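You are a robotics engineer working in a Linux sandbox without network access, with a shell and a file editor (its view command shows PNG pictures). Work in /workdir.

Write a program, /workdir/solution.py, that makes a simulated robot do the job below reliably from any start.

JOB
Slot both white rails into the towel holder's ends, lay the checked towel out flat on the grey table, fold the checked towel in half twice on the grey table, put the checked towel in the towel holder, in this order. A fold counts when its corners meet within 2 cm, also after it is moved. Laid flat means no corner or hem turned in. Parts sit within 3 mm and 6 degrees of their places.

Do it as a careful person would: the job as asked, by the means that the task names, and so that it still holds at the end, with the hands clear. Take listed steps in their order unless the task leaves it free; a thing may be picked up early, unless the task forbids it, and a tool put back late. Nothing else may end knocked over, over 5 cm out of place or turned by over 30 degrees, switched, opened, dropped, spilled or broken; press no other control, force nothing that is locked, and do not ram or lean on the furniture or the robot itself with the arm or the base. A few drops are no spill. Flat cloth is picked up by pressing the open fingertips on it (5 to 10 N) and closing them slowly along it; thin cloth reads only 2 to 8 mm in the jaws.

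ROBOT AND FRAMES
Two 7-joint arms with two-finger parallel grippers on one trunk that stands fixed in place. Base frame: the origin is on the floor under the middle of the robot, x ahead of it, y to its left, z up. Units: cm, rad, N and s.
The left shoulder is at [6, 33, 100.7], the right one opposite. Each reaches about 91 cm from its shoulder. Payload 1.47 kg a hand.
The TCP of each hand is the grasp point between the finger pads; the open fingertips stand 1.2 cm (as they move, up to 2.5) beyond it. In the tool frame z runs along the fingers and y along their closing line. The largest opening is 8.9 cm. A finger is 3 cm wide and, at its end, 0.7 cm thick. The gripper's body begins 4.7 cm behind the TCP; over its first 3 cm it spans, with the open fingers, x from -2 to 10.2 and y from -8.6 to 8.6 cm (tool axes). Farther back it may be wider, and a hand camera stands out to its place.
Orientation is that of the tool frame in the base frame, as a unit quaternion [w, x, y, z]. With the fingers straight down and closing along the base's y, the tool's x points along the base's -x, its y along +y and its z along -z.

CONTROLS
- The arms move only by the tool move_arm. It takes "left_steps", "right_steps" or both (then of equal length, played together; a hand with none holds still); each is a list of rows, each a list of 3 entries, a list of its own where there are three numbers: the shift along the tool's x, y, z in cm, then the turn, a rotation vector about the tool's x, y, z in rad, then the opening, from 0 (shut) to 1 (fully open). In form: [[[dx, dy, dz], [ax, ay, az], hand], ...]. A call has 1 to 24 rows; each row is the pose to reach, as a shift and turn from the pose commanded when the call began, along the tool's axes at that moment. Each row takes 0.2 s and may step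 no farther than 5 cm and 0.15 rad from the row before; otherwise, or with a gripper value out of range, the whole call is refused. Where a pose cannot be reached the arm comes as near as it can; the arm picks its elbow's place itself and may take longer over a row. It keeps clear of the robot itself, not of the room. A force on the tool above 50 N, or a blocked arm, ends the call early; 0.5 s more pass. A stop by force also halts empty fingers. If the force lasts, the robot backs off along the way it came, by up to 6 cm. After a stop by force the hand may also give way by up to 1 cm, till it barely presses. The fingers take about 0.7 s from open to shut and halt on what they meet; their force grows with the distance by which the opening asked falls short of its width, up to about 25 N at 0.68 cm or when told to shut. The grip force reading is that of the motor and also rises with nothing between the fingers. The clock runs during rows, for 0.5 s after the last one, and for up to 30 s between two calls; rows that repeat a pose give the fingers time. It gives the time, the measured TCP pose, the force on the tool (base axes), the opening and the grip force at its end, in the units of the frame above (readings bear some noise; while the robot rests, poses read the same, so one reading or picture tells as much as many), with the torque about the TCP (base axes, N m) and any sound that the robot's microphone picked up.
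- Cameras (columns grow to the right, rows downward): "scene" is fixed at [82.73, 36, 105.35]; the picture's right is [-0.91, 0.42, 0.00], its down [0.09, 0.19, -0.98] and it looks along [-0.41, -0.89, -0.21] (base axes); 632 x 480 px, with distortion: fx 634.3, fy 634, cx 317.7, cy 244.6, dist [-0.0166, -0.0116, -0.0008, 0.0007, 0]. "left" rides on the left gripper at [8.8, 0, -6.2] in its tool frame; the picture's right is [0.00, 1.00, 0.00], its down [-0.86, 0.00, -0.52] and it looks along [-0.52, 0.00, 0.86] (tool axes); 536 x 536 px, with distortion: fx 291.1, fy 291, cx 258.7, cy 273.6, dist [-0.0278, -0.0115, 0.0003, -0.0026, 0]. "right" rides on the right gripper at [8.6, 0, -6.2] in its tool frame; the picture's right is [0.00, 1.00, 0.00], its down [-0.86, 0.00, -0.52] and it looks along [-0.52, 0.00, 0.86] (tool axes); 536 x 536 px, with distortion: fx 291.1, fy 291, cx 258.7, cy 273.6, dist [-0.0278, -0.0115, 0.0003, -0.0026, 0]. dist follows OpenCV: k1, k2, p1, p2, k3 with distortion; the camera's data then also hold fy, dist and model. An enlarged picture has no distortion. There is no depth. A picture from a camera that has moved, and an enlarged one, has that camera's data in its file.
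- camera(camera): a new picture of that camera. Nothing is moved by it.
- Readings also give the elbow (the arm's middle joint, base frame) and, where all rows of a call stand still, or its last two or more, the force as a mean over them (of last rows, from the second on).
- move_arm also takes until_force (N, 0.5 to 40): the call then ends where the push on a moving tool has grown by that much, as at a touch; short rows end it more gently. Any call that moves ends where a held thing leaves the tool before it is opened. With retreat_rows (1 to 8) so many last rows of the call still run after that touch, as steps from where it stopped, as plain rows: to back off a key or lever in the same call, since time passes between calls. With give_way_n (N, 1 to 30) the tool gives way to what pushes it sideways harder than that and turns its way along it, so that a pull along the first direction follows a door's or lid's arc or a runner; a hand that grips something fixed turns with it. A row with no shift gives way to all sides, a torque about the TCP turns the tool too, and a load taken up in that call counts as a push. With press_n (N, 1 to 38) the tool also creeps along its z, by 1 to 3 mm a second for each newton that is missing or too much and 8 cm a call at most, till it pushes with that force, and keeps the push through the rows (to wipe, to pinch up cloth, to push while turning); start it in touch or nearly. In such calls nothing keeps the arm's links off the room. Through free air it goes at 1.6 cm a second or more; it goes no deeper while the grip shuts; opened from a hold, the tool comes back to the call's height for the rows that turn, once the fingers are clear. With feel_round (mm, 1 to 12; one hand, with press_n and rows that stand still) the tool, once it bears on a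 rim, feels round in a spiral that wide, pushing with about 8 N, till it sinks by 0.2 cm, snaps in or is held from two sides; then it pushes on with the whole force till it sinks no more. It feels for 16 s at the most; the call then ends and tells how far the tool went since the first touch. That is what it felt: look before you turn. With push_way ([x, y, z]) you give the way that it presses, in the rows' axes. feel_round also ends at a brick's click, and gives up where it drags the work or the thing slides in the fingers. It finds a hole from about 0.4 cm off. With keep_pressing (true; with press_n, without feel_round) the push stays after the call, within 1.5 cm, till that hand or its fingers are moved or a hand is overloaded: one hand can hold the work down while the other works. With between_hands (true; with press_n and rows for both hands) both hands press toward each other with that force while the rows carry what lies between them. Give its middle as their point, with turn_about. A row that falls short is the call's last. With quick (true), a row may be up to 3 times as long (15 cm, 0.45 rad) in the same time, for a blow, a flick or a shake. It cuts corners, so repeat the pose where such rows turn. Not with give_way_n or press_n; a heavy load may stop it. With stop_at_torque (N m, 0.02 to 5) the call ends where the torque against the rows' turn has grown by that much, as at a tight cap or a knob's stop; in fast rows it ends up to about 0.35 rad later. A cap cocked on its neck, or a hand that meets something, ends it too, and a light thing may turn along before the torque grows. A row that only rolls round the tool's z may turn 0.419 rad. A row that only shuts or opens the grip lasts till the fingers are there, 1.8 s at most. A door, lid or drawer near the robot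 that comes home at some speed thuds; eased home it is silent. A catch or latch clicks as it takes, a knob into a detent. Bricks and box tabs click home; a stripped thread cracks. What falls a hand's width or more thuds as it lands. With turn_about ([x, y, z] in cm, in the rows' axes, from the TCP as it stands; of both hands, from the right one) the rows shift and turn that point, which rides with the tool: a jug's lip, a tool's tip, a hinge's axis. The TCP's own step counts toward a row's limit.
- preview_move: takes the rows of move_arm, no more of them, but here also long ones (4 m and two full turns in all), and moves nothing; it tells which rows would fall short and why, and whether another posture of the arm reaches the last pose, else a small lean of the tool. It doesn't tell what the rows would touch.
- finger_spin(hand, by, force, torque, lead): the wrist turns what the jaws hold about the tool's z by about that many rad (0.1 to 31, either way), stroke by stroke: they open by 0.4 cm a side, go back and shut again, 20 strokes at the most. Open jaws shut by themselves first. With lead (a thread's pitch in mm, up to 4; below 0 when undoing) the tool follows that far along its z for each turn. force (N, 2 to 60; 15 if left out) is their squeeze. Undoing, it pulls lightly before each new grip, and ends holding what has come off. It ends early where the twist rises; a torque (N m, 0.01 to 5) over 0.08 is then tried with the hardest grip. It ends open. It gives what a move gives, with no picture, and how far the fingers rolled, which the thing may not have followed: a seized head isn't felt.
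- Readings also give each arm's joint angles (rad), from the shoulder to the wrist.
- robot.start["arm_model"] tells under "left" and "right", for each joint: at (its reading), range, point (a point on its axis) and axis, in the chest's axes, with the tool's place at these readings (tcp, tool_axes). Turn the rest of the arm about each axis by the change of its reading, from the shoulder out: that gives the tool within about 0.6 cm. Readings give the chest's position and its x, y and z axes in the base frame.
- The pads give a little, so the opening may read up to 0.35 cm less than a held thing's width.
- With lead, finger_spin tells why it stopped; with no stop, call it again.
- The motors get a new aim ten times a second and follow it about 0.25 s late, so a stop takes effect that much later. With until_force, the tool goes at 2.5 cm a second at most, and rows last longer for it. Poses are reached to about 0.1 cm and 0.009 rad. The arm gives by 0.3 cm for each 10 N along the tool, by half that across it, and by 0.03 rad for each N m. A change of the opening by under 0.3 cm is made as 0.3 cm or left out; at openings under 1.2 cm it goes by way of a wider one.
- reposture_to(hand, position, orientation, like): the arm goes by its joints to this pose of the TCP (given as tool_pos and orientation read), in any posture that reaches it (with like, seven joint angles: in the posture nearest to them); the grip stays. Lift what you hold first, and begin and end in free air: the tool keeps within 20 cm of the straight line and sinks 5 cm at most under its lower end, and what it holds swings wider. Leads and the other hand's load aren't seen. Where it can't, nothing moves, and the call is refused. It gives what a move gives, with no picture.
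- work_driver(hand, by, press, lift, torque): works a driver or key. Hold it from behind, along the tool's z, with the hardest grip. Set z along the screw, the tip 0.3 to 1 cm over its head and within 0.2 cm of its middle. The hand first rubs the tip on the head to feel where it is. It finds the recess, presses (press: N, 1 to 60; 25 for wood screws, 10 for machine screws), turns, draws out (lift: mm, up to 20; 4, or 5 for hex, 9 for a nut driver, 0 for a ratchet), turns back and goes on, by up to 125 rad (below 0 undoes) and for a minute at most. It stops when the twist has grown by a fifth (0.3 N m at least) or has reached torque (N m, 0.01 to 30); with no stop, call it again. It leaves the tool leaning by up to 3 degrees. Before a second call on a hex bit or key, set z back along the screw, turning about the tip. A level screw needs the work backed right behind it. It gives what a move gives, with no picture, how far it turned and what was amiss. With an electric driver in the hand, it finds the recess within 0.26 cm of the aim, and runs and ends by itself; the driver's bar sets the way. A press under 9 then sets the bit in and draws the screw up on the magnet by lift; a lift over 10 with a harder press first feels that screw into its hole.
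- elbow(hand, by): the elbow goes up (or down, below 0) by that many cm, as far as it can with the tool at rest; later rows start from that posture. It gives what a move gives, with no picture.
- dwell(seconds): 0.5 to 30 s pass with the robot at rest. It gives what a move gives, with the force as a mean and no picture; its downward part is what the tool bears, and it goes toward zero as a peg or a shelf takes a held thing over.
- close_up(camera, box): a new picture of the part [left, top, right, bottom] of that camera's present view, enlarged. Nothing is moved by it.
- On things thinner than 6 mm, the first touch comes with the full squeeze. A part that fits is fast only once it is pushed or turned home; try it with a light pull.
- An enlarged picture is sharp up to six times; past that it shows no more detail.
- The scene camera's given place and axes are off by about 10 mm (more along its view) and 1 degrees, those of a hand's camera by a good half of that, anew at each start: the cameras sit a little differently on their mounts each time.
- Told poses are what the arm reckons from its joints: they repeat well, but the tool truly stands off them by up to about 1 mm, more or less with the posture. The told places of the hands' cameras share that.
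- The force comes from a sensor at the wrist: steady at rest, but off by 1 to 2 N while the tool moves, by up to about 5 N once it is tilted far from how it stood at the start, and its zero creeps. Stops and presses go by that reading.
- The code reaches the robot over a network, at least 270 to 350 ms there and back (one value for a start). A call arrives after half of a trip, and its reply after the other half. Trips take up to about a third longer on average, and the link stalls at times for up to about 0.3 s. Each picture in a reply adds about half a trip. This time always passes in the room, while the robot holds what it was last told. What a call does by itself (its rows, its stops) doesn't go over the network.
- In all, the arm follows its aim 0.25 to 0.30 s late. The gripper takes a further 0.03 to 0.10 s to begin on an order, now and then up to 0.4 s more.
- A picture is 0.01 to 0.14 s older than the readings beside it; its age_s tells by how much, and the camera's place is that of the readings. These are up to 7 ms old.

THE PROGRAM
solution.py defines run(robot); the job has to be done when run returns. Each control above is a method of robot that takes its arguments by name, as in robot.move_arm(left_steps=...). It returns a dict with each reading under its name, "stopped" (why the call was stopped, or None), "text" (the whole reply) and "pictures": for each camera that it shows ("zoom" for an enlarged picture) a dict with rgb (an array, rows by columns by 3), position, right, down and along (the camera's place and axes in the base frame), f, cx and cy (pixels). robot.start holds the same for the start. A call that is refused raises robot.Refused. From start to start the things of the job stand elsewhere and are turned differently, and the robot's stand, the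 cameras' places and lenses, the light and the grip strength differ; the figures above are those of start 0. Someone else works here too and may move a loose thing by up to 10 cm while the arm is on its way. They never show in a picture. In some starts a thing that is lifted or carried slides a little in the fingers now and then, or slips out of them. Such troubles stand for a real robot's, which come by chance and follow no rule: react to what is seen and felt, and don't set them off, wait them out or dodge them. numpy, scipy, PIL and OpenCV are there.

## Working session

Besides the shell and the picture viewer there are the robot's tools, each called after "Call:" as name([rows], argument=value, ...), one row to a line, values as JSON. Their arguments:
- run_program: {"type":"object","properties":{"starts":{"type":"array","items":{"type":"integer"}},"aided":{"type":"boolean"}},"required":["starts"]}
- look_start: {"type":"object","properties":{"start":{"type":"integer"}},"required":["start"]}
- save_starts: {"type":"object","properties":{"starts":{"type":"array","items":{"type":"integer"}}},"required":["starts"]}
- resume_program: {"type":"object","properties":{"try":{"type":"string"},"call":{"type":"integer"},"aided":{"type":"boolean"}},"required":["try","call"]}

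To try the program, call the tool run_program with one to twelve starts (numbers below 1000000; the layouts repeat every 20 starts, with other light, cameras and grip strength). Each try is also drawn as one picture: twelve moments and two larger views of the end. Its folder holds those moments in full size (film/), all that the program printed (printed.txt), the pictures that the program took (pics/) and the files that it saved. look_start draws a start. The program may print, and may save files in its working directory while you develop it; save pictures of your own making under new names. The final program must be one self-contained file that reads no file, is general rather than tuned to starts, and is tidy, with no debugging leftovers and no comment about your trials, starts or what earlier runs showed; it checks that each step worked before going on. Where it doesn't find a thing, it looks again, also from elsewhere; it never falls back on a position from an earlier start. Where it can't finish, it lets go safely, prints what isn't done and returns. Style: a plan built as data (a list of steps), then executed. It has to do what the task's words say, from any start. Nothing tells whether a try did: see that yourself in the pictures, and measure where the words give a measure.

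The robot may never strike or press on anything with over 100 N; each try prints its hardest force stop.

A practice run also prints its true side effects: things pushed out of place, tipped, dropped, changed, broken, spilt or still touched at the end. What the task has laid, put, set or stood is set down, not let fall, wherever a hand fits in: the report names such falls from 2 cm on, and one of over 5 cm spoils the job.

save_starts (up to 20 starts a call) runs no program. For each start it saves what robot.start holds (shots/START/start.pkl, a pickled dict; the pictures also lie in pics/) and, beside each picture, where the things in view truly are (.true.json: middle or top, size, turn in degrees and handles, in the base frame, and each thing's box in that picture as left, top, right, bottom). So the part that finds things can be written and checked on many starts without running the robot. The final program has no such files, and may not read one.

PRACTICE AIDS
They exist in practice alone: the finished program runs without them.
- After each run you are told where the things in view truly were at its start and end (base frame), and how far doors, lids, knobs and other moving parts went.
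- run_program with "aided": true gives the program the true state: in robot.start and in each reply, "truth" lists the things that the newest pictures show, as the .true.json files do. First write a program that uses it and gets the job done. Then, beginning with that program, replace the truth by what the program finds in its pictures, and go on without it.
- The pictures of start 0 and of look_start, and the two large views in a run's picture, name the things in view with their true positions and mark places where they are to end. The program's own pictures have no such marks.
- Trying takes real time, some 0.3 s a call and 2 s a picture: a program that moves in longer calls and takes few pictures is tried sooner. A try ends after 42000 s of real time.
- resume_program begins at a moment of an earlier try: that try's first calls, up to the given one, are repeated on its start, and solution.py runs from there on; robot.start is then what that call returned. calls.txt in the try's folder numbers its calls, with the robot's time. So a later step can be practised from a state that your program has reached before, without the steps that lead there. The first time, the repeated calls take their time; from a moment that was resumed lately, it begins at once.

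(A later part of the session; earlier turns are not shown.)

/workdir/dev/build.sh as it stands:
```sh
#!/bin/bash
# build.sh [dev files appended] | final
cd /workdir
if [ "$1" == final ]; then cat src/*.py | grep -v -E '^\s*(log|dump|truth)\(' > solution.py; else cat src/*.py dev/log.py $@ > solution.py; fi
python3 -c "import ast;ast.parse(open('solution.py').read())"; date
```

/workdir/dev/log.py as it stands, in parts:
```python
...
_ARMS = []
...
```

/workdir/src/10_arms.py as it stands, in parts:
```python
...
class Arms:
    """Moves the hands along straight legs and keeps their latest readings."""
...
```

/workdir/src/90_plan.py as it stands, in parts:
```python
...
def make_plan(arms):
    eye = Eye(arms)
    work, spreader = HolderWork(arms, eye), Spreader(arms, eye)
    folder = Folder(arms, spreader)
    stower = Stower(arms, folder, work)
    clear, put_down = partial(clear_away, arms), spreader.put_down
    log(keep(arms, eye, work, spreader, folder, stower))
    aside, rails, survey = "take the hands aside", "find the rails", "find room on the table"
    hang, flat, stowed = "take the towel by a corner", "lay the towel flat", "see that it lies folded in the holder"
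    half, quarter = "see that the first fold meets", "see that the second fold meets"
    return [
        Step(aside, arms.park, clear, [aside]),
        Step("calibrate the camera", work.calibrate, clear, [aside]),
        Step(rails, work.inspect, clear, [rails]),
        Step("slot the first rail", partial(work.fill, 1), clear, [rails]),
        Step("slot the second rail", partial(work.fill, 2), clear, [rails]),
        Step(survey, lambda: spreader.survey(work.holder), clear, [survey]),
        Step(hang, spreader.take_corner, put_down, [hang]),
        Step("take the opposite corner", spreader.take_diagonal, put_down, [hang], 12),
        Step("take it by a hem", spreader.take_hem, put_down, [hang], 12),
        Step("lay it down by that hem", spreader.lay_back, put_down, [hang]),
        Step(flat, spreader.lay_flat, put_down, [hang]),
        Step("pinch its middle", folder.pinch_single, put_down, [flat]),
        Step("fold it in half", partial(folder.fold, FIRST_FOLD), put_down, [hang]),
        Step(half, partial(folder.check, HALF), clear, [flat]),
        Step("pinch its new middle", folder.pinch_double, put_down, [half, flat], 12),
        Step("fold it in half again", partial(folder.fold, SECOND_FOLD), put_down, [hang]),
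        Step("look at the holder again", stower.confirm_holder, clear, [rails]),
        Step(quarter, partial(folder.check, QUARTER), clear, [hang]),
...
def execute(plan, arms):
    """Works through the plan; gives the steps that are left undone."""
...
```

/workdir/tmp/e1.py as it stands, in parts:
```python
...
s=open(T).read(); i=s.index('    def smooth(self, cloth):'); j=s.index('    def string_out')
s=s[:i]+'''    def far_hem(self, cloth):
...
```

```bash
cd /workdir; for d in runs/080*; do echo == $d; grep -v "^spot\|moved\|parked\|looked\|REPOS\|  ->" $d/log.txt | cut -c1-330; done
```

```text
== runs/080_start220
crease [ 58.   -10.79] 4.0 skew 0.0
landing [ 50.   -13.79] 24.0 0.6
hover [[0.72, 0.37, 0.17, 2.18, -1.08, 0.74, 0.6], [-0.67, 0.42, 0.69, 2.54, -0.07, -0.27, 1.13]] [[17.0, 22.19, 126.1], [20.32, -39.9, 125.9]]
laid [[0.91, 0.41, 0.29, 2.19, -1.01, 0.89, 0.82], [-1.13, 0.36, 0.85, 2.91, -0.34, -0.47, 1.11]]
left [[0.81, 0.01, 0.33, 2.12, -0.69, 1.12, 0.34], [-2.14, 0.88, 2.07, 2.66, -0.95, 0.57, 1.78]]
crease [ 50.   -13.79] -66.0 skew 0.0
landing [ 56.   -11.79] 0.0 1.4
hover [[1.42, 1.5, -1.32, 1.68, 0.31, -0.26, 2.74], [0.04, 0.48, 0.18, 1.97, -2.81, 0.74, 1.28]] [[15.31, 4.72, 101.3], [24.1, -31.31, 124.22]]
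laid [[1.89, 0.86, -0.96, 2.37, 0.29, -0.11, 2.52], [0.04, 0.17, 0.25, 2.59, -2.56, 0.41, 1.2]]
left [[2.24, 0.63, -1.52, 2.27, 0.22, 0.31, 2.28], [0.12, -0.34, 0.04, 2.68, -1.03, 0.11, -0.43]]
== runs/080_start221
crease [ 48.   -18.25] 0.0 skew 0.0
landing [ 48.   -17.25] 24.0 0.6
hover [[0.76, 0.42, 0.22, 2.11, -1.04, 0.81, 0.62], [-0.9, 0.42, 0.81, 2.61, -0.18, -0.26, 1.12]] [[17.18, 20.7, 125.4], [18.4, -42.6, 126.0]]
laid [[0.95, 0.47, 0.33, 2.09, -0.98, 0.95, 0.84], [-1.39, 0.37, 0.9, 2.94, -0.52, -0.43, 1.09]]
left [[0.85, 0.1, 0.38, 2.02, -0.69, 1.19, 0.4], [-2.3, 0.95, 2.11, 2.71, -0.87, 0.61, 1.62]]
crease [ 48.   -17.25] -66.0 skew 0.0
landing [ 56.   -18.25] 0.0 1.4
hover [[1.42, 1.58, -1.38, 1.47, 0.41, -0.05, 2.72], [0.87, 1.12, -1.03, 2.05, 0.03, -1.0, -0.68]] [[15.49, 4.81, 99.39], [27.19, -14.81, 110.99]]
SHORT 84.1 9 11 0.97 ["left hand out of reach, approached as far as the arm can: row 10 (row 10: the arm would meet the robot's body; short by 0.9 cm and 0.0 rad)"] [[2.04, 1.25, -1.1, 2.03, 1.18, 0.28, 1.92], [1.18, 0.79, -1.07, 2.85, -0.39, -0.97, -0.68]]
laid [[2.05, 1.19, -1.06, 2.08, 1.07, 0.22, 2.01], [1.19, 0.81, -1.06, 2.86, -0.37, -0.98, -0.68]]
left [[2.15, 1.01, -1.49, 2.02, 0.78, 0.55, 1.99], [1.89, 0.57, -2.16, 2.51, -1.74, -0.58, 0.29]]
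== runs/080_start227
crease [61.   -7.98] 0.0 skew 0.0
landing [55.   -5.98] 24.0 0.6
hover [[0.59, 0.32, 0.07, 2.27, -1.19, 0.59, 0.53], [-0.76, 0.74, 0.89, 2.11, -1.76, 0.24, 2.68]] [[17.51, 24.89, 126.91], [24.87, -45.4, 120.1]]
laid [[0.77, 0.29, 0.2, 2.37, -1.14, 0.72, 0.79], [-1.3, 0.81, 1.18, 2.5, -2.18, 0.35, 2.86]]
left [[0.72, -0.13, 0.21, 2.29, -0.7, 0.96, 0.18], [-1.71, 0.75, 1.9, 2.48, -1.12, 0.56, 2.09]]
crease [55.   -5.98] -66.0 skew 0.0
landing [56.   -2.98] -8.0 1.4
hover [[1.01, 1.07, -0.69, 1.73, 0.45, -0.73, 1.93], [-0.12, 0.57, 0.57, 1.97, -2.48, 0.97, 0.92]] [[23.5, 11.4, 111.32], [25.69, -32.6, 122.99]]
laid [[1.34, 0.57, -0.56, 2.59, 0.45, -0.54, 1.91], [-0.15, 0.33, 0.78, 2.52, -1.95, 0.72, 0.9]]
left [[2.32, 0.59, -1.68, 2.45, 0.9, 0.18, 1.41], [-0.08, -0.29, 0.61, 2.54, -0.89, 0.38, -0.11]]
== runs/080_start228
crease [64.    5.95] -20.0 skew -0.0
landing [53.   12.95] 20.0 0.6
hover [[0.18, 0.11, -0.06, 2.55, -1.82, 0.27, 0.66], [-0.53, 1.14, 1.26, 2.0, -1.92, 0.89, 2.92]] [[14.31, 31.7, 129.18], [32.09, -42.31, 111.5]]
laid [[0.34, -0.09, 0.09, 2.87, -1.79, 0.41, 0.93], [-0.83, 1.35, 1.41, 2.48, -2.18, 1.18, 3.05]]
left [[0.61, -0.73, -0.13, 2.81, -0.78, 0.78, -0.24], [-0.82, 1.3, 1.9, 2.3, -1.71, 1.4, 2.78]]
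crease [53.   12.95] -70.0 skew 0.0
landing [58.    7.95] -12.0 1.4
hover [[0.09, 0.91, 0.29, 1.76, 0.13, -0.94, 1.28], [-1.66, -1.54, 1.78, 1.8, 0.35, -0.12, -0.35]] [[32.0, 29.0, 114.6], [13.81, -4.29, 100.41]]
laid [[0.02, 0.5, 0.37, 2.69, 0.31, -0.81, 1.33], [-1.18, -0.93, 2.1, 2.32, 0.27, 0.1, -0.41]]
left [[-0.24, -0.21, 0.62, 2.61, 0.46, -0.04, 1.31], [-0.91, -0.71, 1.59, 2.23, 0.17, 0.47, -0.64]]
== runs/080_start231
crease [ 58.   -19.59] 4.0 skew 0.0
landing [ 52.   -12.59] 36.0 0.6
hover [[0.47, 0.47, 0.51, 2.07, -1.07, 1.0, 0.76], [-0.69, 0.57, 0.74, 2.33, -0.2, -0.09, 1.02]] [[20.41, 22.9, 124.7], [22.99, -42.5, 123.19]]
laid [[0.7, 0.59, 0.57, 1.97, -1.0, 1.15, 0.95], [-1.22, 0.56, 0.96, 2.67, -0.36, -0.2, 0.89]]
left [[0.56, 0.2, 0.65, 1.91, -0.72, 1.34, 0.54], [-1.97, 0.6, 1.94, 2.49, -0.41, 0.43, 1.19]]
crease [ 52.   -12.59] -54.0 skew 0.0
landing [ 55.   -12.59] 0.0 1.4
hover [[1.47, 1.52, -1.4, 1.71, -0.02, -0.23, 3.08], [-0.09, 0.46, 0.3, 2.02, -2.84, 0.77, 1.25]] [[14.21, 4.39, 101.41], [23.61, -32.98, 124.71]]
laid [[1.93, 0.88, -0.95, 2.36, 0.4, -0.09, 2.46], [-0.1, 0.15, 0.37, 2.63, -2.59, 0.43, 1.22]]
left [[2.27, 0.66, -1.53, 2.27, 0.25, 0.32, 2.29], [-1.09, -0.6, 1.02, 2.45, -1.93, -0.5, 0.65]]
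SHORT 93.1 13 14 2.33 ['right hand out of reach, approached as far as the arm can: row 14 (row 14: joint 1 at its end (1 is at the shoulder); short by 2.0 cm and 0.07 rad)'] [[2.4, 0.93, -2.86, 2.4, 0.24, 1.65, -0.55], [-3.05, -0.4, 1.53, 1.67, -2.71, -1.5, 1.52]]
== runs/080_start233
crease [ 46.   -22.68] 0.0 skew 0.0
landing [ 45.   -21.68] 0.0 0.6
hover [[0.85, 0.43, 0.03, 2.1, -1.2, 0.49, 0.36], [-0.61, 0.09, 0.53, 2.53, 2.95, 0.06, -1.47]] [[17.21, 20.19, 125.1], [13.31, -34.79, 129.5]]
laid [[1.02, 0.33, 0.11, 2.31, -1.27, 0.6, 0.67], [-0.5, -0.28, 0.54, 3.0, 2.71, 0.25, -1.05]]
SHORT 46.8 2 4 0.57 ["right hand out of reach, approached as far as the arm can: row 3 (row 3: the arm would meet the robot's body; short by 0.5 cm and 0.0 rad)"] [[1.03, 0.25, 0.15, 2.35, -1.18, 0.64, 0.62], [-0.27, -0.45, 0.41, 3.07, 2.56, 0.14, -0.8]]
SHORT 47.9 0 1 1.57 ["right hand out of reach, approached as far as the arm can: row 1 (row 1: the arm would meet the robot's body; short by 1.6 cm and 0.0 rad)"] [[1.03, 0.22, 0.16, 2.37, -1.15, 0.65, 0.59], [-0.27, -0.44, 0.41, 3.07, 2.56, 0.14, -0.8]]
left [[0.94, -0.06, 0.16, 2.24, -0.75, 0.82, 0.02], [0.66, -0.67, -0.44, 2.65, 2.42, -0.63, -0.85]]
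SHORT 53.1 12 14 2.65 ['right hand out of reach, approached as far as the arm can: row 13 (row 13: joint 6, 7 at its end (1 is at the shoulder); short by 2.1 cm and 0.105 rad)'] [[0.56, -1.0, -0.33, 2.44, -0.3, 1.63, 0.22], [0.93, -0.9, -1.11, 1.84, 2.36, -1.66, -3.06]]
crease [ 45.   -21.68] -90.0 skew 0.0
landing [ 57.   -24.68] 4.0 1.4
hover [[1.35, 1.56, -1.4, 1.19, 0.02, 0.23, 3.08], [0.21, 0.84, -0.36, 1.95, -0.17, -1.05, -1.24]] [[17.49, 5.5, 100.09], [30.9, -29.5, 116.69]]
laid [[1.94, 1.19, -1.05, 1.84, 0.56, 0.37, 2.53], [0.32, 0.51, -0.53, 2.82, -0.41, -0.94, -1.31]]
left [[1.99, 0.94, -1.32, 1.75, 0.42, 0.65, 2.39], [0.31, -0.36, -0.44, 2.77, -0.27, -0.03, -1.54]]
```

```bash
cd /workdir; cat > dev/h9.py <<'EOF'
_begin = begin
def begin(step):
    if _ARMS[0].readings['t'] > CAP and ('a corner' in step.name or 'rail' in step.name or 'flat' in step.name): raise SystemError('time')
    _begin(step)
CAP = 620
def run(robot):
    arms = Arms(robot)
    try: print([s.name for s in execute(make_plan(arms), arms)])
    except SystemError: print('time cap')
EOF
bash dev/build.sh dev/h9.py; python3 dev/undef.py
```

```text
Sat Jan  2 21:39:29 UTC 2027
undefined set()
unused {'peek', 'restore'}
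unknown attrs set()
```

Call:
run_program(starts=[240,241,242,243,244,245,246,247,249,250,252,253], aided=true)

```text
start 240: the program ran to its end; ended at 666 s after 218 calls; force stops 0; side effects: none; picture: runs/081_start240/film.png
truly, at the start (base frame, cm): towel holder middle [51.0, -52.3, 76.5], turned -93.0 degrees; white rail middle [51.2, -48.7, 76.9], turned -3.0 degrees; white rail middle [50.8, -55.9, 76.9], turned -3.0 degrees; checked towel middle [56.0, -15.2, 76.3], its own corners [[46.2, -16.8, 74.1], [52.9, -24.6, 74.9], [69.2, -6.7, 74.1], [50.2, -18.6, 78.7]], 18% lying open; grey table top [68.5, -28.0, 74.0], turned 90.0 degrees; towel holder top [51.0, -52.3, 74.8], turned -93.0 degrees; laundry tub middle [60.1, 22.3, 78.2], turned -87.0 degrees
truly, at the end (base frame, cm): towel holder middle [51.0, -52.3, 76.5], turned -93.0 degrees; white rail middle [66.6, -53.2, 76.9], turned -93.0 degrees; white rail middle [35.5, -51.4, 76.9], turned -93.0 degrees; checked towel middle [44.1, -10.5, 75.4], its own corners [[48.7, -3.8, 77.7], [47.3, -0.9, 74.1], [37.4, -26.9, 75.9], [50.8, -20.7, 74.1]], 25% lying open; grey table top [68.5, -28.0, 74.0], turned 90.0 degrees; towel holder top [51.0, -52.3, 74.8], turned -93.0 degrees
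Could not lay the towel flat: the towel's far hem does not lie open.
Could not take it by a hem: no corner lies next to the held one.
Could not take the opposite corner: the towel does not hang from a corner.
Could not take it by a hem: no corner lies next to the held one.
time cap

start 241: the program ran to its end; ended at 677 s after 232 calls; force stops 0; side effects: none; picture: runs/081_start241/film.png
truly, at the start (base frame, cm): towel holder middle [42.1, -55.4, 76.5], turned 78.0 degrees; white rail middle [41.3, -58.9, 76.9], turned 168.0 degrees; white rail middle [42.8, -51.9, 76.9], turned 168.0 degrees; checked towel middle [46.0, -20.2, 76.3], its own corners [[36.2, -21.8, 74.1], [42.9, -29.6, 74.9], [59.2, -11.7, 74.1], [40.2, -23.6, 78.7]], 18% lying open; grey table top [58.5, -33.0, 74.0], turned 90.0 degrees; towel holder top [42.1, -55.4, 74.8], turned 78.0 degrees; laundry tub middle [48.2, 17.4, 78.2], turned -79.0 degrees
truly, at the end (base frame, cm): towel holder middle [42.1, -55.4, 76.5], turned 78.0 degrees; white rail middle [26.9, -52.3, 76.9], turned 78.0 degrees; white rail middle [57.3, -58.5, 76.9], turned 78.0 degrees; checked towel middle [40.1, -19.3, 74.4], its own corners [[35.6, -2.6, 74.3], [37.7, -31.7, 74.2], [57.7, -38.5, 74.1], [61.8, -6.3, 74.1]], 71% lying open; grey table top [58.5, -33.0, 74.0], turned 90.0 degrees; laundry tub middle [48.2, 17.4, 78.2], turned -79.0 degrees
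Could not take it by a hem: no corner lies next to the held one.
Could not take the opposite corner: the left hand had no true corner.
Could not take it by a hem: no corner lies next to the held one.
time cap

start 242: the program ran to its end; ended at 637 s after 221 calls; force stops 0; side effects: none; picture: runs/081_start242/film.png
truly, at the start (base frame, cm): towel holder middle [44.3, -49.7, 76.5], turned 161.0 degrees; white rail middle [47.8, -50.9, 76.9], turned -109.0 degrees; white rail middle [40.9, -48.6, 76.9], turned -109.0 degrees; checked towel middle [51.0, -15.2, 76.3], its own corners [[41.2, -16.8, 74.1], [47.9, -24.6, 74.9], [64.2, -6.7, 74.1], [45.2, -18.6, 78.7]], 18% lying open; grey table top [63.5, -28.0, 74.0], turned 90.0 degrees; towel holder top [44.3, -49.7, 74.8], turned 161.0 degrees; laundry tub middle [73.4, 18.6, 78.2], turned -100.0 degrees
truly, at the end (base frame, cm): towel holder middle [44.3, -49.7, 76.5], turned 161.0 degrees; white rail middle [49.3, -35.0, 76.9], turned -19.0 degrees; white rail middle [39.4, -64.5, 76.9], turned -18.0 degrees; checked towel middle [64.7, -11.9, 76.0], its own corners [[56.5, -9.7, 74.1], [63.5, -4.0, 77.9], [61.3, -6.4, 76.3], [52.1, -16.3, 74.4]], 18% lying open; grey table top [63.5, -28.0, 74.0], turned 90.0 degrees; towel holder top [44.3, -49.7, 74.8], turned 161.0 degrees
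Could not pinch its new middle: the jaws do not catch the lower layer.
Could not see that the first fold meets: the towel's corners do not meet.
Could not lay the towel flat: the towel's far hem does not lie open.
Could not take the opposite corner: the left hand had no true corner.
time cap

start 243: the program ran to its end; ended at 792 s after 281 calls; force stops 0; side effects: none; picture: runs/081_start243/film.png
truly, at the start (base frame, cm): towel holder middle [49.5, -47.7, 76.5], turned 12.0 degrees; white rail middle [45.9, -48.4, 76.9], turned 102.0 degrees; white rail middle [53.0, -46.9, 76.9], turned 102.0 degrees; checked towel middle [46.0, -10.2, 76.3], its own corners [[36.2, -11.8, 74.1], [42.9, -19.6, 74.9], [59.2, -1.7, 74.1], [40.2, -13.6, 78.7]], 18% lying open; grey table top [58.5, -23.0, 74.0], turned 90.0 degrees; towel holder top [49.5, -47.7, 74.8], turned 12.0 degrees; laundry tub middle [49.3, 24.9, 78.2], turned -104.0 degrees
truly, at the end (base frame, cm): towel holder middle [49.5, -47.6, 76.5], turned 12.0 degrees; white rail middle [52.8, -62.9, 76.9], turned -168.0 degrees; white rail middle [46.2, -32.5, 76.9], turned -168.0 degrees; checked towel middle [37.1, -8.3, 74.8], its own corners [[58.6, -21.3, 75.5], [49.5, 7.0, 74.6], [34.0, 6.6, 74.1], [28.8, -23.0, 75.3]], 51% lying open; grey table top [58.5, -23.0, 74.0], turned 90.0 degrees; towel holder top [49.5, -47.6, 74.8], turned 12.0 degrees; laundry tub middle [49.3, 24.9, 78.2], turned -104.0 degrees
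Could not see that it lies folded in the holder: the towel's corners do not meet.
time cap

start 244: the program ran to its end; ended at 749 s after 267 calls; force stops 0; side effects: none; picture: runs/081_start244/film.png
truly, at the start (base frame, cm): towel holder middle [43.1, -46.6, 76.5], turned 74.0 degrees; white rail middle [42.1, -50.1, 76.9], turned 164.0 degrees; white rail middle [44.1, -43.1, 76.9], turned 164.0 degrees; checked towel middle [46.0, -5.1, 76.3], its own corners [[36.2, -6.8, 74.1], [42.9, -14.6, 74.9], [59.2, 3.3, 74.1], [40.2, -8.6, 78.7]], 18% lying open; grey table top [58.5, -18.0, 74.0], turned 90.0 degrees; towel holder top [43.1, -46.6, 74.8], turned 74.0 degrees; teal t-shirt middle [60.6, -76.8, 77.6], its own corners (two of the hem, then the upper outer ends) [[62.0, -85.0, 74.6], [60.2, -78.1, 74.5], [71.0, -72.1, 74.5], [53.2, -82.5, 74.5]], the middle of its top edge [63.1, -69.0, 75.0], 19% lying open; laundry tub middle [61.5, -77.6, 78.2], turned -90.0 degrees
truly, at the end (base frame, cm): towel holder middle [43.1, -46.6, 76.5], turned 74.0 degrees; white rail middle [28.2, -42.3, 76.9], turned 74.0 degrees; white rail middle [58.1, -50.9, 76.9], turned 74.0 degrees; checked towel middle [31.2, 0.5, 74.8], its own corners [[27.8, 19.2, 74.2], [31.9, 10.7, 74.1], [34.5, -21.0, 75.5], [48.1, -14.7, 74.1]], 48% lying open; grey table top [58.5, -18.0, 74.0], turned 90.0 degrees; towel holder top [43.1, -46.6, 74.8], turned 74.0 degrees
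Could not slot the second rail: stopped in row 4 (right hand): the held thing left the tool; the commanded pose is now the measured one.
Could not see that the second fold meets: the towel's corners do not meet.
Could not take it by a hem: no corner lies next to the held one.
time cap

start 245: the program ran to its end; ended at 675 s after 230 calls; force stops 0; side effects: none; picture: runs/081_start245/film.png
truly, at the start (base frame, cm): towel holder middle [48.4, -42.5, 76.5], turned 83.0 degrees; white rail middle [47.9, -46.0, 76.9], turned 173.0 degrees; white rail middle [48.8, -38.9, 76.9], turned 173.0 degrees; checked towel middle [56.0, -10.2, 76.3], its own corners [[46.2, -11.8, 74.1], [52.9, -19.6, 74.9], [69.2, -1.7, 74.1], [50.2, -13.6, 78.7]], 18% lying open; grey table top [68.5, -23.0, 74.0], turned 90.0 degrees; towel holder top [48.4, -42.5, 74.8], turned 83.0 degrees
truly, at the end (base frame, cm): towel holder middle [48.4, -42.5, 76.5], turned 83.0 degrees; white rail middle [33.0, -40.6, 76.9], turned 83.0 degrees; white rail middle [63.9, -44.4, 76.9], turned 83.0 degrees; checked towel middle [70.5, -9.1, 76.0], its own corners [[56.2, -6.8, 74.1], [67.1, -2.5, 75.4], [63.4, -14.0, 74.9], [59.7, -3.9, 74.5]], 17% lying open; grey table top [68.5, -23.0, 74.0], turned 90.0 degrees; towel holder top [48.4, -42.5, 74.8], turned 83.0 degrees
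Could not pinch its new middle: the jaws do not catch the lower layer.
Could not pinch its new middle: the jaws do not catch the lower layer.
Could not lay the towel flat: the towel's far hem does not lie open.
Could not take the opposite corner: the towel does not hang from a corner.
time cap

start 246: the program ran to its end; ended at 658 s after 237 calls; force stops 0; side effects: none; picture: runs/081_start246/film.png
truly, at the start (base frame, cm): towel holder middle [47.7, -45.7, 76.5], turned 161.0 degrees; white rail middle [51.1, -46.8, 76.9], turned -109.0 degrees; white rail middle [44.3, -44.5, 76.9], turned -109.0 degrees; checked towel middle [46.0, -10.1, 76.3], its own corners [[36.2, -11.8, 74.1], [42.9, -19.6, 74.9], [59.2, -1.7, 74.1], [40.2, -13.6, 78.7]], 18% lying open; grey table top [58.5, -23.0, 74.0], turned 90.0 degrees; towel holder top [47.7, -45.7, 74.8], turned 161.0 degrees
truly, at the end (base frame, cm): towel holder middle [47.8, -45.6, 76.5], turned 161.0 degrees; white rail middle [42.7, -60.4, 76.9], turned 161.0 degrees; white rail middle [52.8, -30.9, 76.9], turned 161.0 degrees; checked towel middle [47.2, -7.8, 75.0], its own corners [[71.9, -4.8, 74.1], [48.7, -4.5, 74.1], [20.6, -10.4, 75.7], [47.4, -2.0, 74.1]], 37% lying open; grey table top [58.5, -23.0, 74.0], turned 90.0 degrees; towel holder top [47.8, -45.6, 74.8], turned 161.0 degrees; laundry tub middle [58.3, 28.5, 78.2], turned -64.0 degrees
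Could not slot the first rail: stopped in row 18 (right hand): the held thing left the tool; the commanded pose is now the measured one.
Could not take it by a hem: no corner lies next to the held one.
Could not lay the towel flat: the towel's far hem does not lie open.
Could not take it by a hem: stopped in row 3 (right hand): the held thing left the tool; the commanded pose is now the measured one.
time cap

start 247: the program ran to its end; ended at 816 s after 285 calls; force stops 0; side effects: none; picture: runs/081_start247/film.png
truly, at the start (base frame, cm): towel holder middle [59.2, -48.1, 76.5], turned -143.0 degrees; white rail middle [62.0, -45.9, 76.9], turned -53.0 degrees; white rail middle [56.3, -50.3, 76.9], turned -53.0 degrees; checked towel middle [61.0, -10.2, 76.3], its own corners [[51.2, -11.8, 74.1], [57.9, -19.6, 74.9], [74.2, -1.7, 74.1], [55.2, -13.6, 78.7]], 18% lying open; grey table top [73.5, -23.0, 74.0], turned 90.0 degrees; towel holder top [59.2, -48.1, 74.8], turned -143.0 degrees
truly, at the end (base frame, cm): towel holder middle [59.3, -48.1, 76.5], turned -143.0 degrees; white rail middle [49.8, -35.7, 76.9], turned 38.0 degrees; white rail middle [68.7, -60.5, 76.9], turned 38.0 degrees; checked towel middle [45.9, -14.2, 74.3], its own corners [[49.8, -1.4, 75.1], [49.5, -0.9, 74.1], [50.6, -0.9, 74.1], [50.7, -1.6, 74.3]], 27% lying open; grey table top [73.5, -23.0, 74.0], turned 90.0 degrees; towel holder top [59.3, -48.1, 74.8], turned -143.0 degrees
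Could not slide the folded towel up to the holder: the towel's corners do not meet.
Could not see that the second fold meets: the towel's corners do not meet.
time cap

start 249: the program ran to its end; ended at 739 s after 234 calls; force stops 0; side effects: none; picture: runs/081_start249/film.png
truly, at the start (base frame, cm): towel holder middle [41.6, -49.0, 76.5], turned -24.0 degrees; white rail middle [38.3, -47.6, 76.9], turned 66.0 degrees; white rail middle [44.9, -50.5, 76.9], turned 66.0 degrees; checked towel middle [46.0, -10.1, 76.3], its own corners [[36.2, -11.8, 74.1], [42.9, -19.6, 74.9], [59.2, -1.7, 74.1], [40.2, -13.6, 78.7]], 18% lying open; grey table top [58.5, -23.0, 74.0], turned 90.0 degrees; towel holder top [41.6, -49.0, 74.8], turned -24.0 degrees; laundry tub middle [59.1, 25.7, 78.2], turned -87.0 degrees
truly, at the end (base frame, cm): towel holder middle [41.6, -49.1, 76.5], turned -24.0 degrees; white rail middle [35.3, -63.3, 76.9], turned 156.0 degrees; white rail middle [47.9, -34.8, 76.9], turned 156.0 degrees; checked towel middle [26.3, -12.8, 75.5], its own corners [[30.0, -20.5, 76.2], [29.5, -22.4, 75.2], [39.8, -2.3, 74.6], [24.0, 1.2, 76.3]], 27% lying open; grey table top [58.5, -23.0, 74.0], turned 90.0 degrees; towel holder top [41.6, -49.1, 74.8], turned -24.0 degrees; laundry tub middle [59.1, 25.7, 78.2], turned -87.0 degrees
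Could not lay the towel flat: the towel's far hem does not lie open.
Could not lay the towel flat: the towel's far hem does not lie open.
time cap

start 250: the program ran to its end; ended at 611 s after 225 calls; force stops 0; side effects: none; picture: runs/081_start250/film.png
truly, at the start (base frame, cm): towel holder middle [56.7, -55.3, 76.5], turned -102.0 degrees; white rail middle [57.5, -51.8, 76.9], turned -12.0 degrees; white rail middle [56.0, -58.8, 76.9], turned -12.0 degrees; checked towel middle [51.0, -20.2, 76.3], its own corners [[41.2, -21.8, 74.1], [47.9, -29.6, 74.9], [64.2, -11.7, 74.1], [45.2, -23.6, 78.7]], 18% lying open; grey table top [63.5, -33.0, 74.0], turned 90.0 degrees; towel holder top [56.7, -55.3, 74.8], turned -102.0 degrees
truly, at the end (base frame, cm): towel holder middle [56.7, -55.3, 76.5], turned -102.0 degrees; white rail middle [72.0, -58.4, 76.9], turned -102.0 degrees; white rail middle [41.6, -52.1, 76.9], turned -102.0 degrees; checked towel middle [57.2, -54.5, 75.3], its own corners [[48.9, -44.0, 75.5], [47.3, -45.2, 75.1], [48.8, -43.6, 74.9], [49.0, -43.6, 75.2]], 25% lying open; grey table top [63.5, -33.0, 74.0], turned 90.0 degrees; towel holder top [56.7, -55.3, 74.8], turned -102.0 degrees
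[]

start 252: the program ran to its end; ended at 722 s after 294 calls; force stops 0; side effects: none; picture: runs/081_start252/film.png
truly, at the start (base frame, cm): towel holder middle [48.4, -33.4, 76.5], turned 101.0 degrees; white rail middle [49.1, -36.9, 76.9], turned -169.0 degrees; white rail middle [47.8, -29.8, 76.9], turned -169.0 degrees; checked towel middle [56.0, -0.1, 76.3], its own corners [[46.2, -1.8, 74.1], [52.9, -9.6, 74.9], [69.2, 8.3, 74.1], [50.2, -3.6, 78.7]], 18% lying open; grey table top [68.5, -13.0, 74.0], turned 90.0 degrees; towel holder top [48.4, -33.4, 74.8], turned 101.0 degrees
truly, at the end (base frame, cm): towel holder middle [42.3, -37.5, 76.5], turned 92.0 degrees; white rail middle [26.7, -38.1, 76.9], turned 92.0 degrees; white rail middle [57.8, -37.0, 76.9], turned 92.0 degrees; checked towel middle [44.7, -1.9, 74.4], its own corners [[65.9, -10.2, 74.8], [65.2, 12.6, 74.1], [38.1, 11.5, 74.3], [37.4, -13.3, 74.1]], 62% lying open; grey table top [68.5, -13.0, 74.0], turned 90.0 degrees; towel holder top [42.3, -37.5, 74.8], turned 92.0 degrees
Could not slot the first rail: the rail does not go into its slot.
Could not slot the first rail: the rail does not go into its slot.
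Could not slot the first rail: the rail does not go into its slot.
Could not slot the first rail: the rail does not go into its slot.
time cap

start 253: the program ran to its end; ended at 621 s after 219 calls; force stops 0; side effects: towel tub was pushed out of place; picture: runs/081_start253/film.png
truly, at the start (base frame, cm): towel holder middle [47.0, -60.3, 76.5], turned 171.0 degrees; white rail middle [50.6, -60.9, 76.9], turned -99.0 degrees; white rail middle [43.5, -59.7, 76.9], turned -99.0 degrees; checked towel middle [46.0, -25.1, 76.3], its own corners [[36.2, -26.8, 74.1], [42.9, -34.6, 74.9], [59.2, -16.7, 74.1], [40.2, -28.6, 78.7]], 18% lying open; grey table top [58.5, -38.0, 74.0], turned 90.0 degrees; towel holder top [47.0, -60.3, 74.8], turned 171.0 degrees; laundry tub middle [54.3, 8.7, 78.2], turned -79.0 degrees
truly, at the end (base frame, cm): towel holder middle [47.0, -60.2, 76.5], turned 171.0 degrees; white rail middle [49.6, -44.8, 76.9], turned -9.0 degrees; white rail middle [44.4, -75.6, 76.9], turned -10.0 degrees; checked towel middle [56.4, -22.6, 76.1], its own corners [[50.1, -15.5, 75.8], [49.3, -14.9, 74.4], [48.3, -25.2, 74.2], [64.8, -20.1, 74.3]], 20% lying open; grey table top [58.5, -38.0, 74.0], turned 90.0 degrees; towel holder top [47.0, -60.2, 74.8], turned 171.0 degrees
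Could not fold it in half: stopped in row 1 (left hand): the arm was blocked (arm near the other arm); the commanded pose is now the measured one.
Could not take the opposite corner: right hand out of reach, approached as far as the arm can: row 1 (row 1: the arm would meet the other arm; short by 2.8 cm and 0.0 rad).
Could not take the opposite corner: the towel does not hang from a corner.
time cap
```

```bash
cd /workdir; for d in runs/081*; do echo == $d; grep "^STEP\|^TROUBLE\|remedy" $d/log.txt | sed -e 's/STEP //' -e 's/take the hands aside//' | awk '{printf "%s | ", $0}' | sed -e 's/take the towel by a corner/CORNER/g; s/take the opposite corner/DIAG/g; s/take it by a hem/HEM/g; s/lay it down by that hem/BACK/g; s/lay the towel flat/FLAT/g; s/calibrate the camera[^|]*|//; s/find the rails/rails/g; s/slot the first rail/R1/g; s/slot the second rail/R2/g; s/find room on the table/survey/g; s/TROUBLE Trouble/!!/g; s/see that the/chk/g' | cut -c1-1500; echo; done
```

```text
== runs/081_start240
 0.0 |  rails 25.8 | R1 33.0 | R2 75.1 | survey 123.3 | CORNER 131.3 | DIAG 159.7 | HEM 196.2 | BACK 244.8 | FLAT 271.2 | remedy failed Slipped('stopped in row 9 (right hand): the held thing left the tool; the commanded pose is now the measured one') | !!("the towel's far hem does not lie open") | CORNER 361.6 | DIAG 383.6 | HEM 419.6 | !!('no corner lies next to the held one') | CORNER 467.4 | DIAG 488.2 | !!('the towel does not hang from a corner') | CORNER 550.3 | DIAG 577.6 | HEM 618.3 | !!('no corner lies next to the held one') | 

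== runs/081_start241
 0.0 |  rails 26.6 | R1 33.5 | R2 75.5 | survey 119.1 | CORNER 126.2 | DIAG 152.3 | HEM 190.8 | !!('no corner lies next to the held one') | CORNER 236.5 | DIAG 289.2 | !!('the left hand had no true corner') | CORNER 384.1 | DIAG 406.8 | HEM 465.6 | !!('no corner lies next to the held one') | CORNER 510.9 | DIAG 567.1 | HEM 603.3 | BACK 654.1 | 

== runs/081_start242
 0.0 |  rails 29.2 | R1 34.7 | R2 76.8 | survey 119.7 | CORNER 127.3 | DIAG 153.2 | HEM 198.9 | BACK 249.4 | FLAT 274.0 | pinch its middle 413.5 | fold it in half 429.0 | chk first fold meets 458.7 | pinch its new middle 465.9 | TROUBLE Missed('the jaws do not catch the lower layer') | chk first fold meets 502.9 | !!("the towel's corners do not meet") | FLAT 516.1 | !!("the towel's far hem does not lie open") | CORNER 528.8 | DIAG 555.7 | !!('the left hand had no true corner') | 

== runs/081_start243
 0.0 |  rails 30.5 | R1 35.1 | R2 76.9 | survey 118.5 | CORNER 127.2 | DIAG 147.9 | HEM 200.7 | BACK 245.6 | FLAT 269.7 | pinch its middle 370.1 | fold it in half 393.2 | chk first fold meets 429.8 | pinch its new middle 436.3 | fold it in half again 472.1 | look at the holder again 506.6 | chk second fold meets 509.2 | slide the folded towel up to the holder 517.2 | gather its closed edge 536.4 | draw it into the holder 550.5 | see that it lies folded in the holder 567.4 | !!("the towel's corners do not meet") | CORNER 578.4 | DIAG 659.0 | HEM 699.3 | BACK 767.0 | 

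== runs/081_start244
 0.0 |  rails 25.9 | R1 33.4 | R2 79.6 | TROUBLE Slipped('stopped in row 4 (right hand): the held thing left the tool; the commanded pose is now the measured one') | rails 114.7 | R1 119.5 | R2 119.5 | survey 164.0 | CORNER 172.3 | DIAG 199.9 | HEM 236.2 | BACK 284.8 | FLAT 309.9 | pinch its middle 447.1 | fold it in half 465.4 | chk first fold meets 499.5 | pinch its new middle 506.1 | fold it in half again 556.2 | look at the holder again 594.5 | chk second fold meets 598.5 | !!("the towel's corners do not meet") | CORNER 612.6 | DIAG 639.1 | HEM 701.1 | !!('no corner lies next to the held one') | 

== runs/081_start245
 0.0 |  rails 26.0 | R1 33.2 | R2 74.5 | survey 123.5 | CORNER 130.5 | DIAG 158.1 | HEM 201.3 | BACK 274.0 | FLAT 296.9 | pinch its middle 426.6 | fold it in half 446.6 | chk first fold meets 477.9 | pinch its new middle 485.4 | TROUBLE Missed('the jaws do not catch the lower layer') | chk first fold meets 521.7 | pinch its new middle 529.0 | TROUBLE Missed('the jaws do not catch the lower layer') | FLAT 569.4 | !!("the towel's far hem does not lie open") | CORNER 583.3 | DIAG 611.8 | !!('the towel does not hang from a corner') | 

== runs/081_start246
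 0.0 |  rails 28.3 | R1 33.9 | TROUBLE Slipped('stopped in row 18 (right hand): the held thing left the tool; the commanded pose is now the measured one') | rails 64.7 | R1 68.0 | R2 110.0 | survey 184.3 | CORNER 191.9 | DIAG 216.0 | HEM 252.9 | !!('no corner lies next to the held one') | CORNER 297.4 | DIAG 324.9 | HEM 410.1 | BACK 488.9 | FLAT 513.0 | !!("the towel's far hem does not lie open") | CORNER 531.9 | DIAG 558.3 | HEM 619.2 | TROUBLE Slipped('stopped in row 3 (right hand): the held thing left the tool; the commanded pose is now the measured one') | 

== runs/081_start247
 0.0 |  rails 32.4 | R1 36.3 | R2 79.7 | survey 126.1 | CORNER 135.3 | DIAG 167.6 | HEM 229.2 | BACK 275.5 | FLAT 300.3 | remedy failed Missed('a pinch caught too little cloth or too much') | remedy failed Missed('the hem was out of reach') | pinch its middle 633.8 | fold it in half 652.6 | chk first fold meets 690.5 | pinch its new middle 697.4 | fold it in half again 729.5 | look at the holder again 762.7 | chk second fold meets 766.2 | slide the folded towel up to the holder 775.9 | !!("the towel's corners do not meet") | chk second fold meets 804.7 | !!("the towel's corners do not meet") | 

== runs/081_start249
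 0.0 |  rails 29.6 | R1 35.4 | R2 79.7 | survey 122.9 | CORNER 130.7 | DIAG 156.3 | HEM 197.4 | BACK 246.8 | FLAT 271.5 | !!("the towel's far hem does not lie open") | CORNER 439.6 | DIAG 463.9 | HEM 504.0 | BACK 553.4 | FLAT 579.5 | !!("the towel's far hem does not lie open") | CORNER 597.5 | DIAG 623.8 | HEM 661.7 | BACK 713.9 | 

== runs/081_start250
 0.0 |  rails 25.4 | R1 32.7 | R2 74.0 | survey 120.8 | CORNER 128.1 | DIAG 153.9 | HEM 216.0 | BACK 262.1 | FLAT 285.4 | pinch its middle 418.9 | fold it in half 438.2 | chk first fold meets 469.9 | pinch its new middle 477.6 | fold it in half again 502.8 | look at the holder again 537.3 | chk second fold meets 541.1 | slide the folded towel up to the holder 548.4 | gather its closed edge 568.2 | draw it into the holder 583.0 | see that it lies folded in the holder 600.7 | take the hands clear 606.1 | 

== runs/081_start252
 0.0 |  rails 27.9 | R1 35.6 | !!('the rail does not go into its slot') | rails 131.8 | R1 135.9 | !!('the rail does not go into its slot') | rails 236.4 | R1 240.5 | !!('the rail does not go into its slot') | rails 335.8 | R1 340.0 | !!('the rail does not go into its slot') | rails 436.3 | R1 439.9 | R2 500.4 | survey 567.3 | CORNER 574.8 | DIAG 606.3 | HEM 643.6 | BACK 697.1 | 

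== runs/081_start253
 0.0 |  rails 29.5 | R1 34.3 | R2 75.2 | survey 116.4 | CORNER 124.3 | DIAG 151.3 | HEM 211.2 | BACK 257.3 | FLAT 279.3 | pinch its middle 388.1 | fold it in half 407.2 | !!('stopped in row 1 (left hand): the arm was blocked (arm near the other arm); the commanded pose is now the measured one') | CORNER 434.8 | DIAG 474.0 | TROUBLE OutOfReach('right hand out of reach, approached as far as the arm can: row 1 (row 1: the arm would meet the other arm; short by 2.8 cm and 0.0 rad)') | CORNER 531.9 | DIAG 558.5 | !!('the towel does not hang from a corner') | 
```

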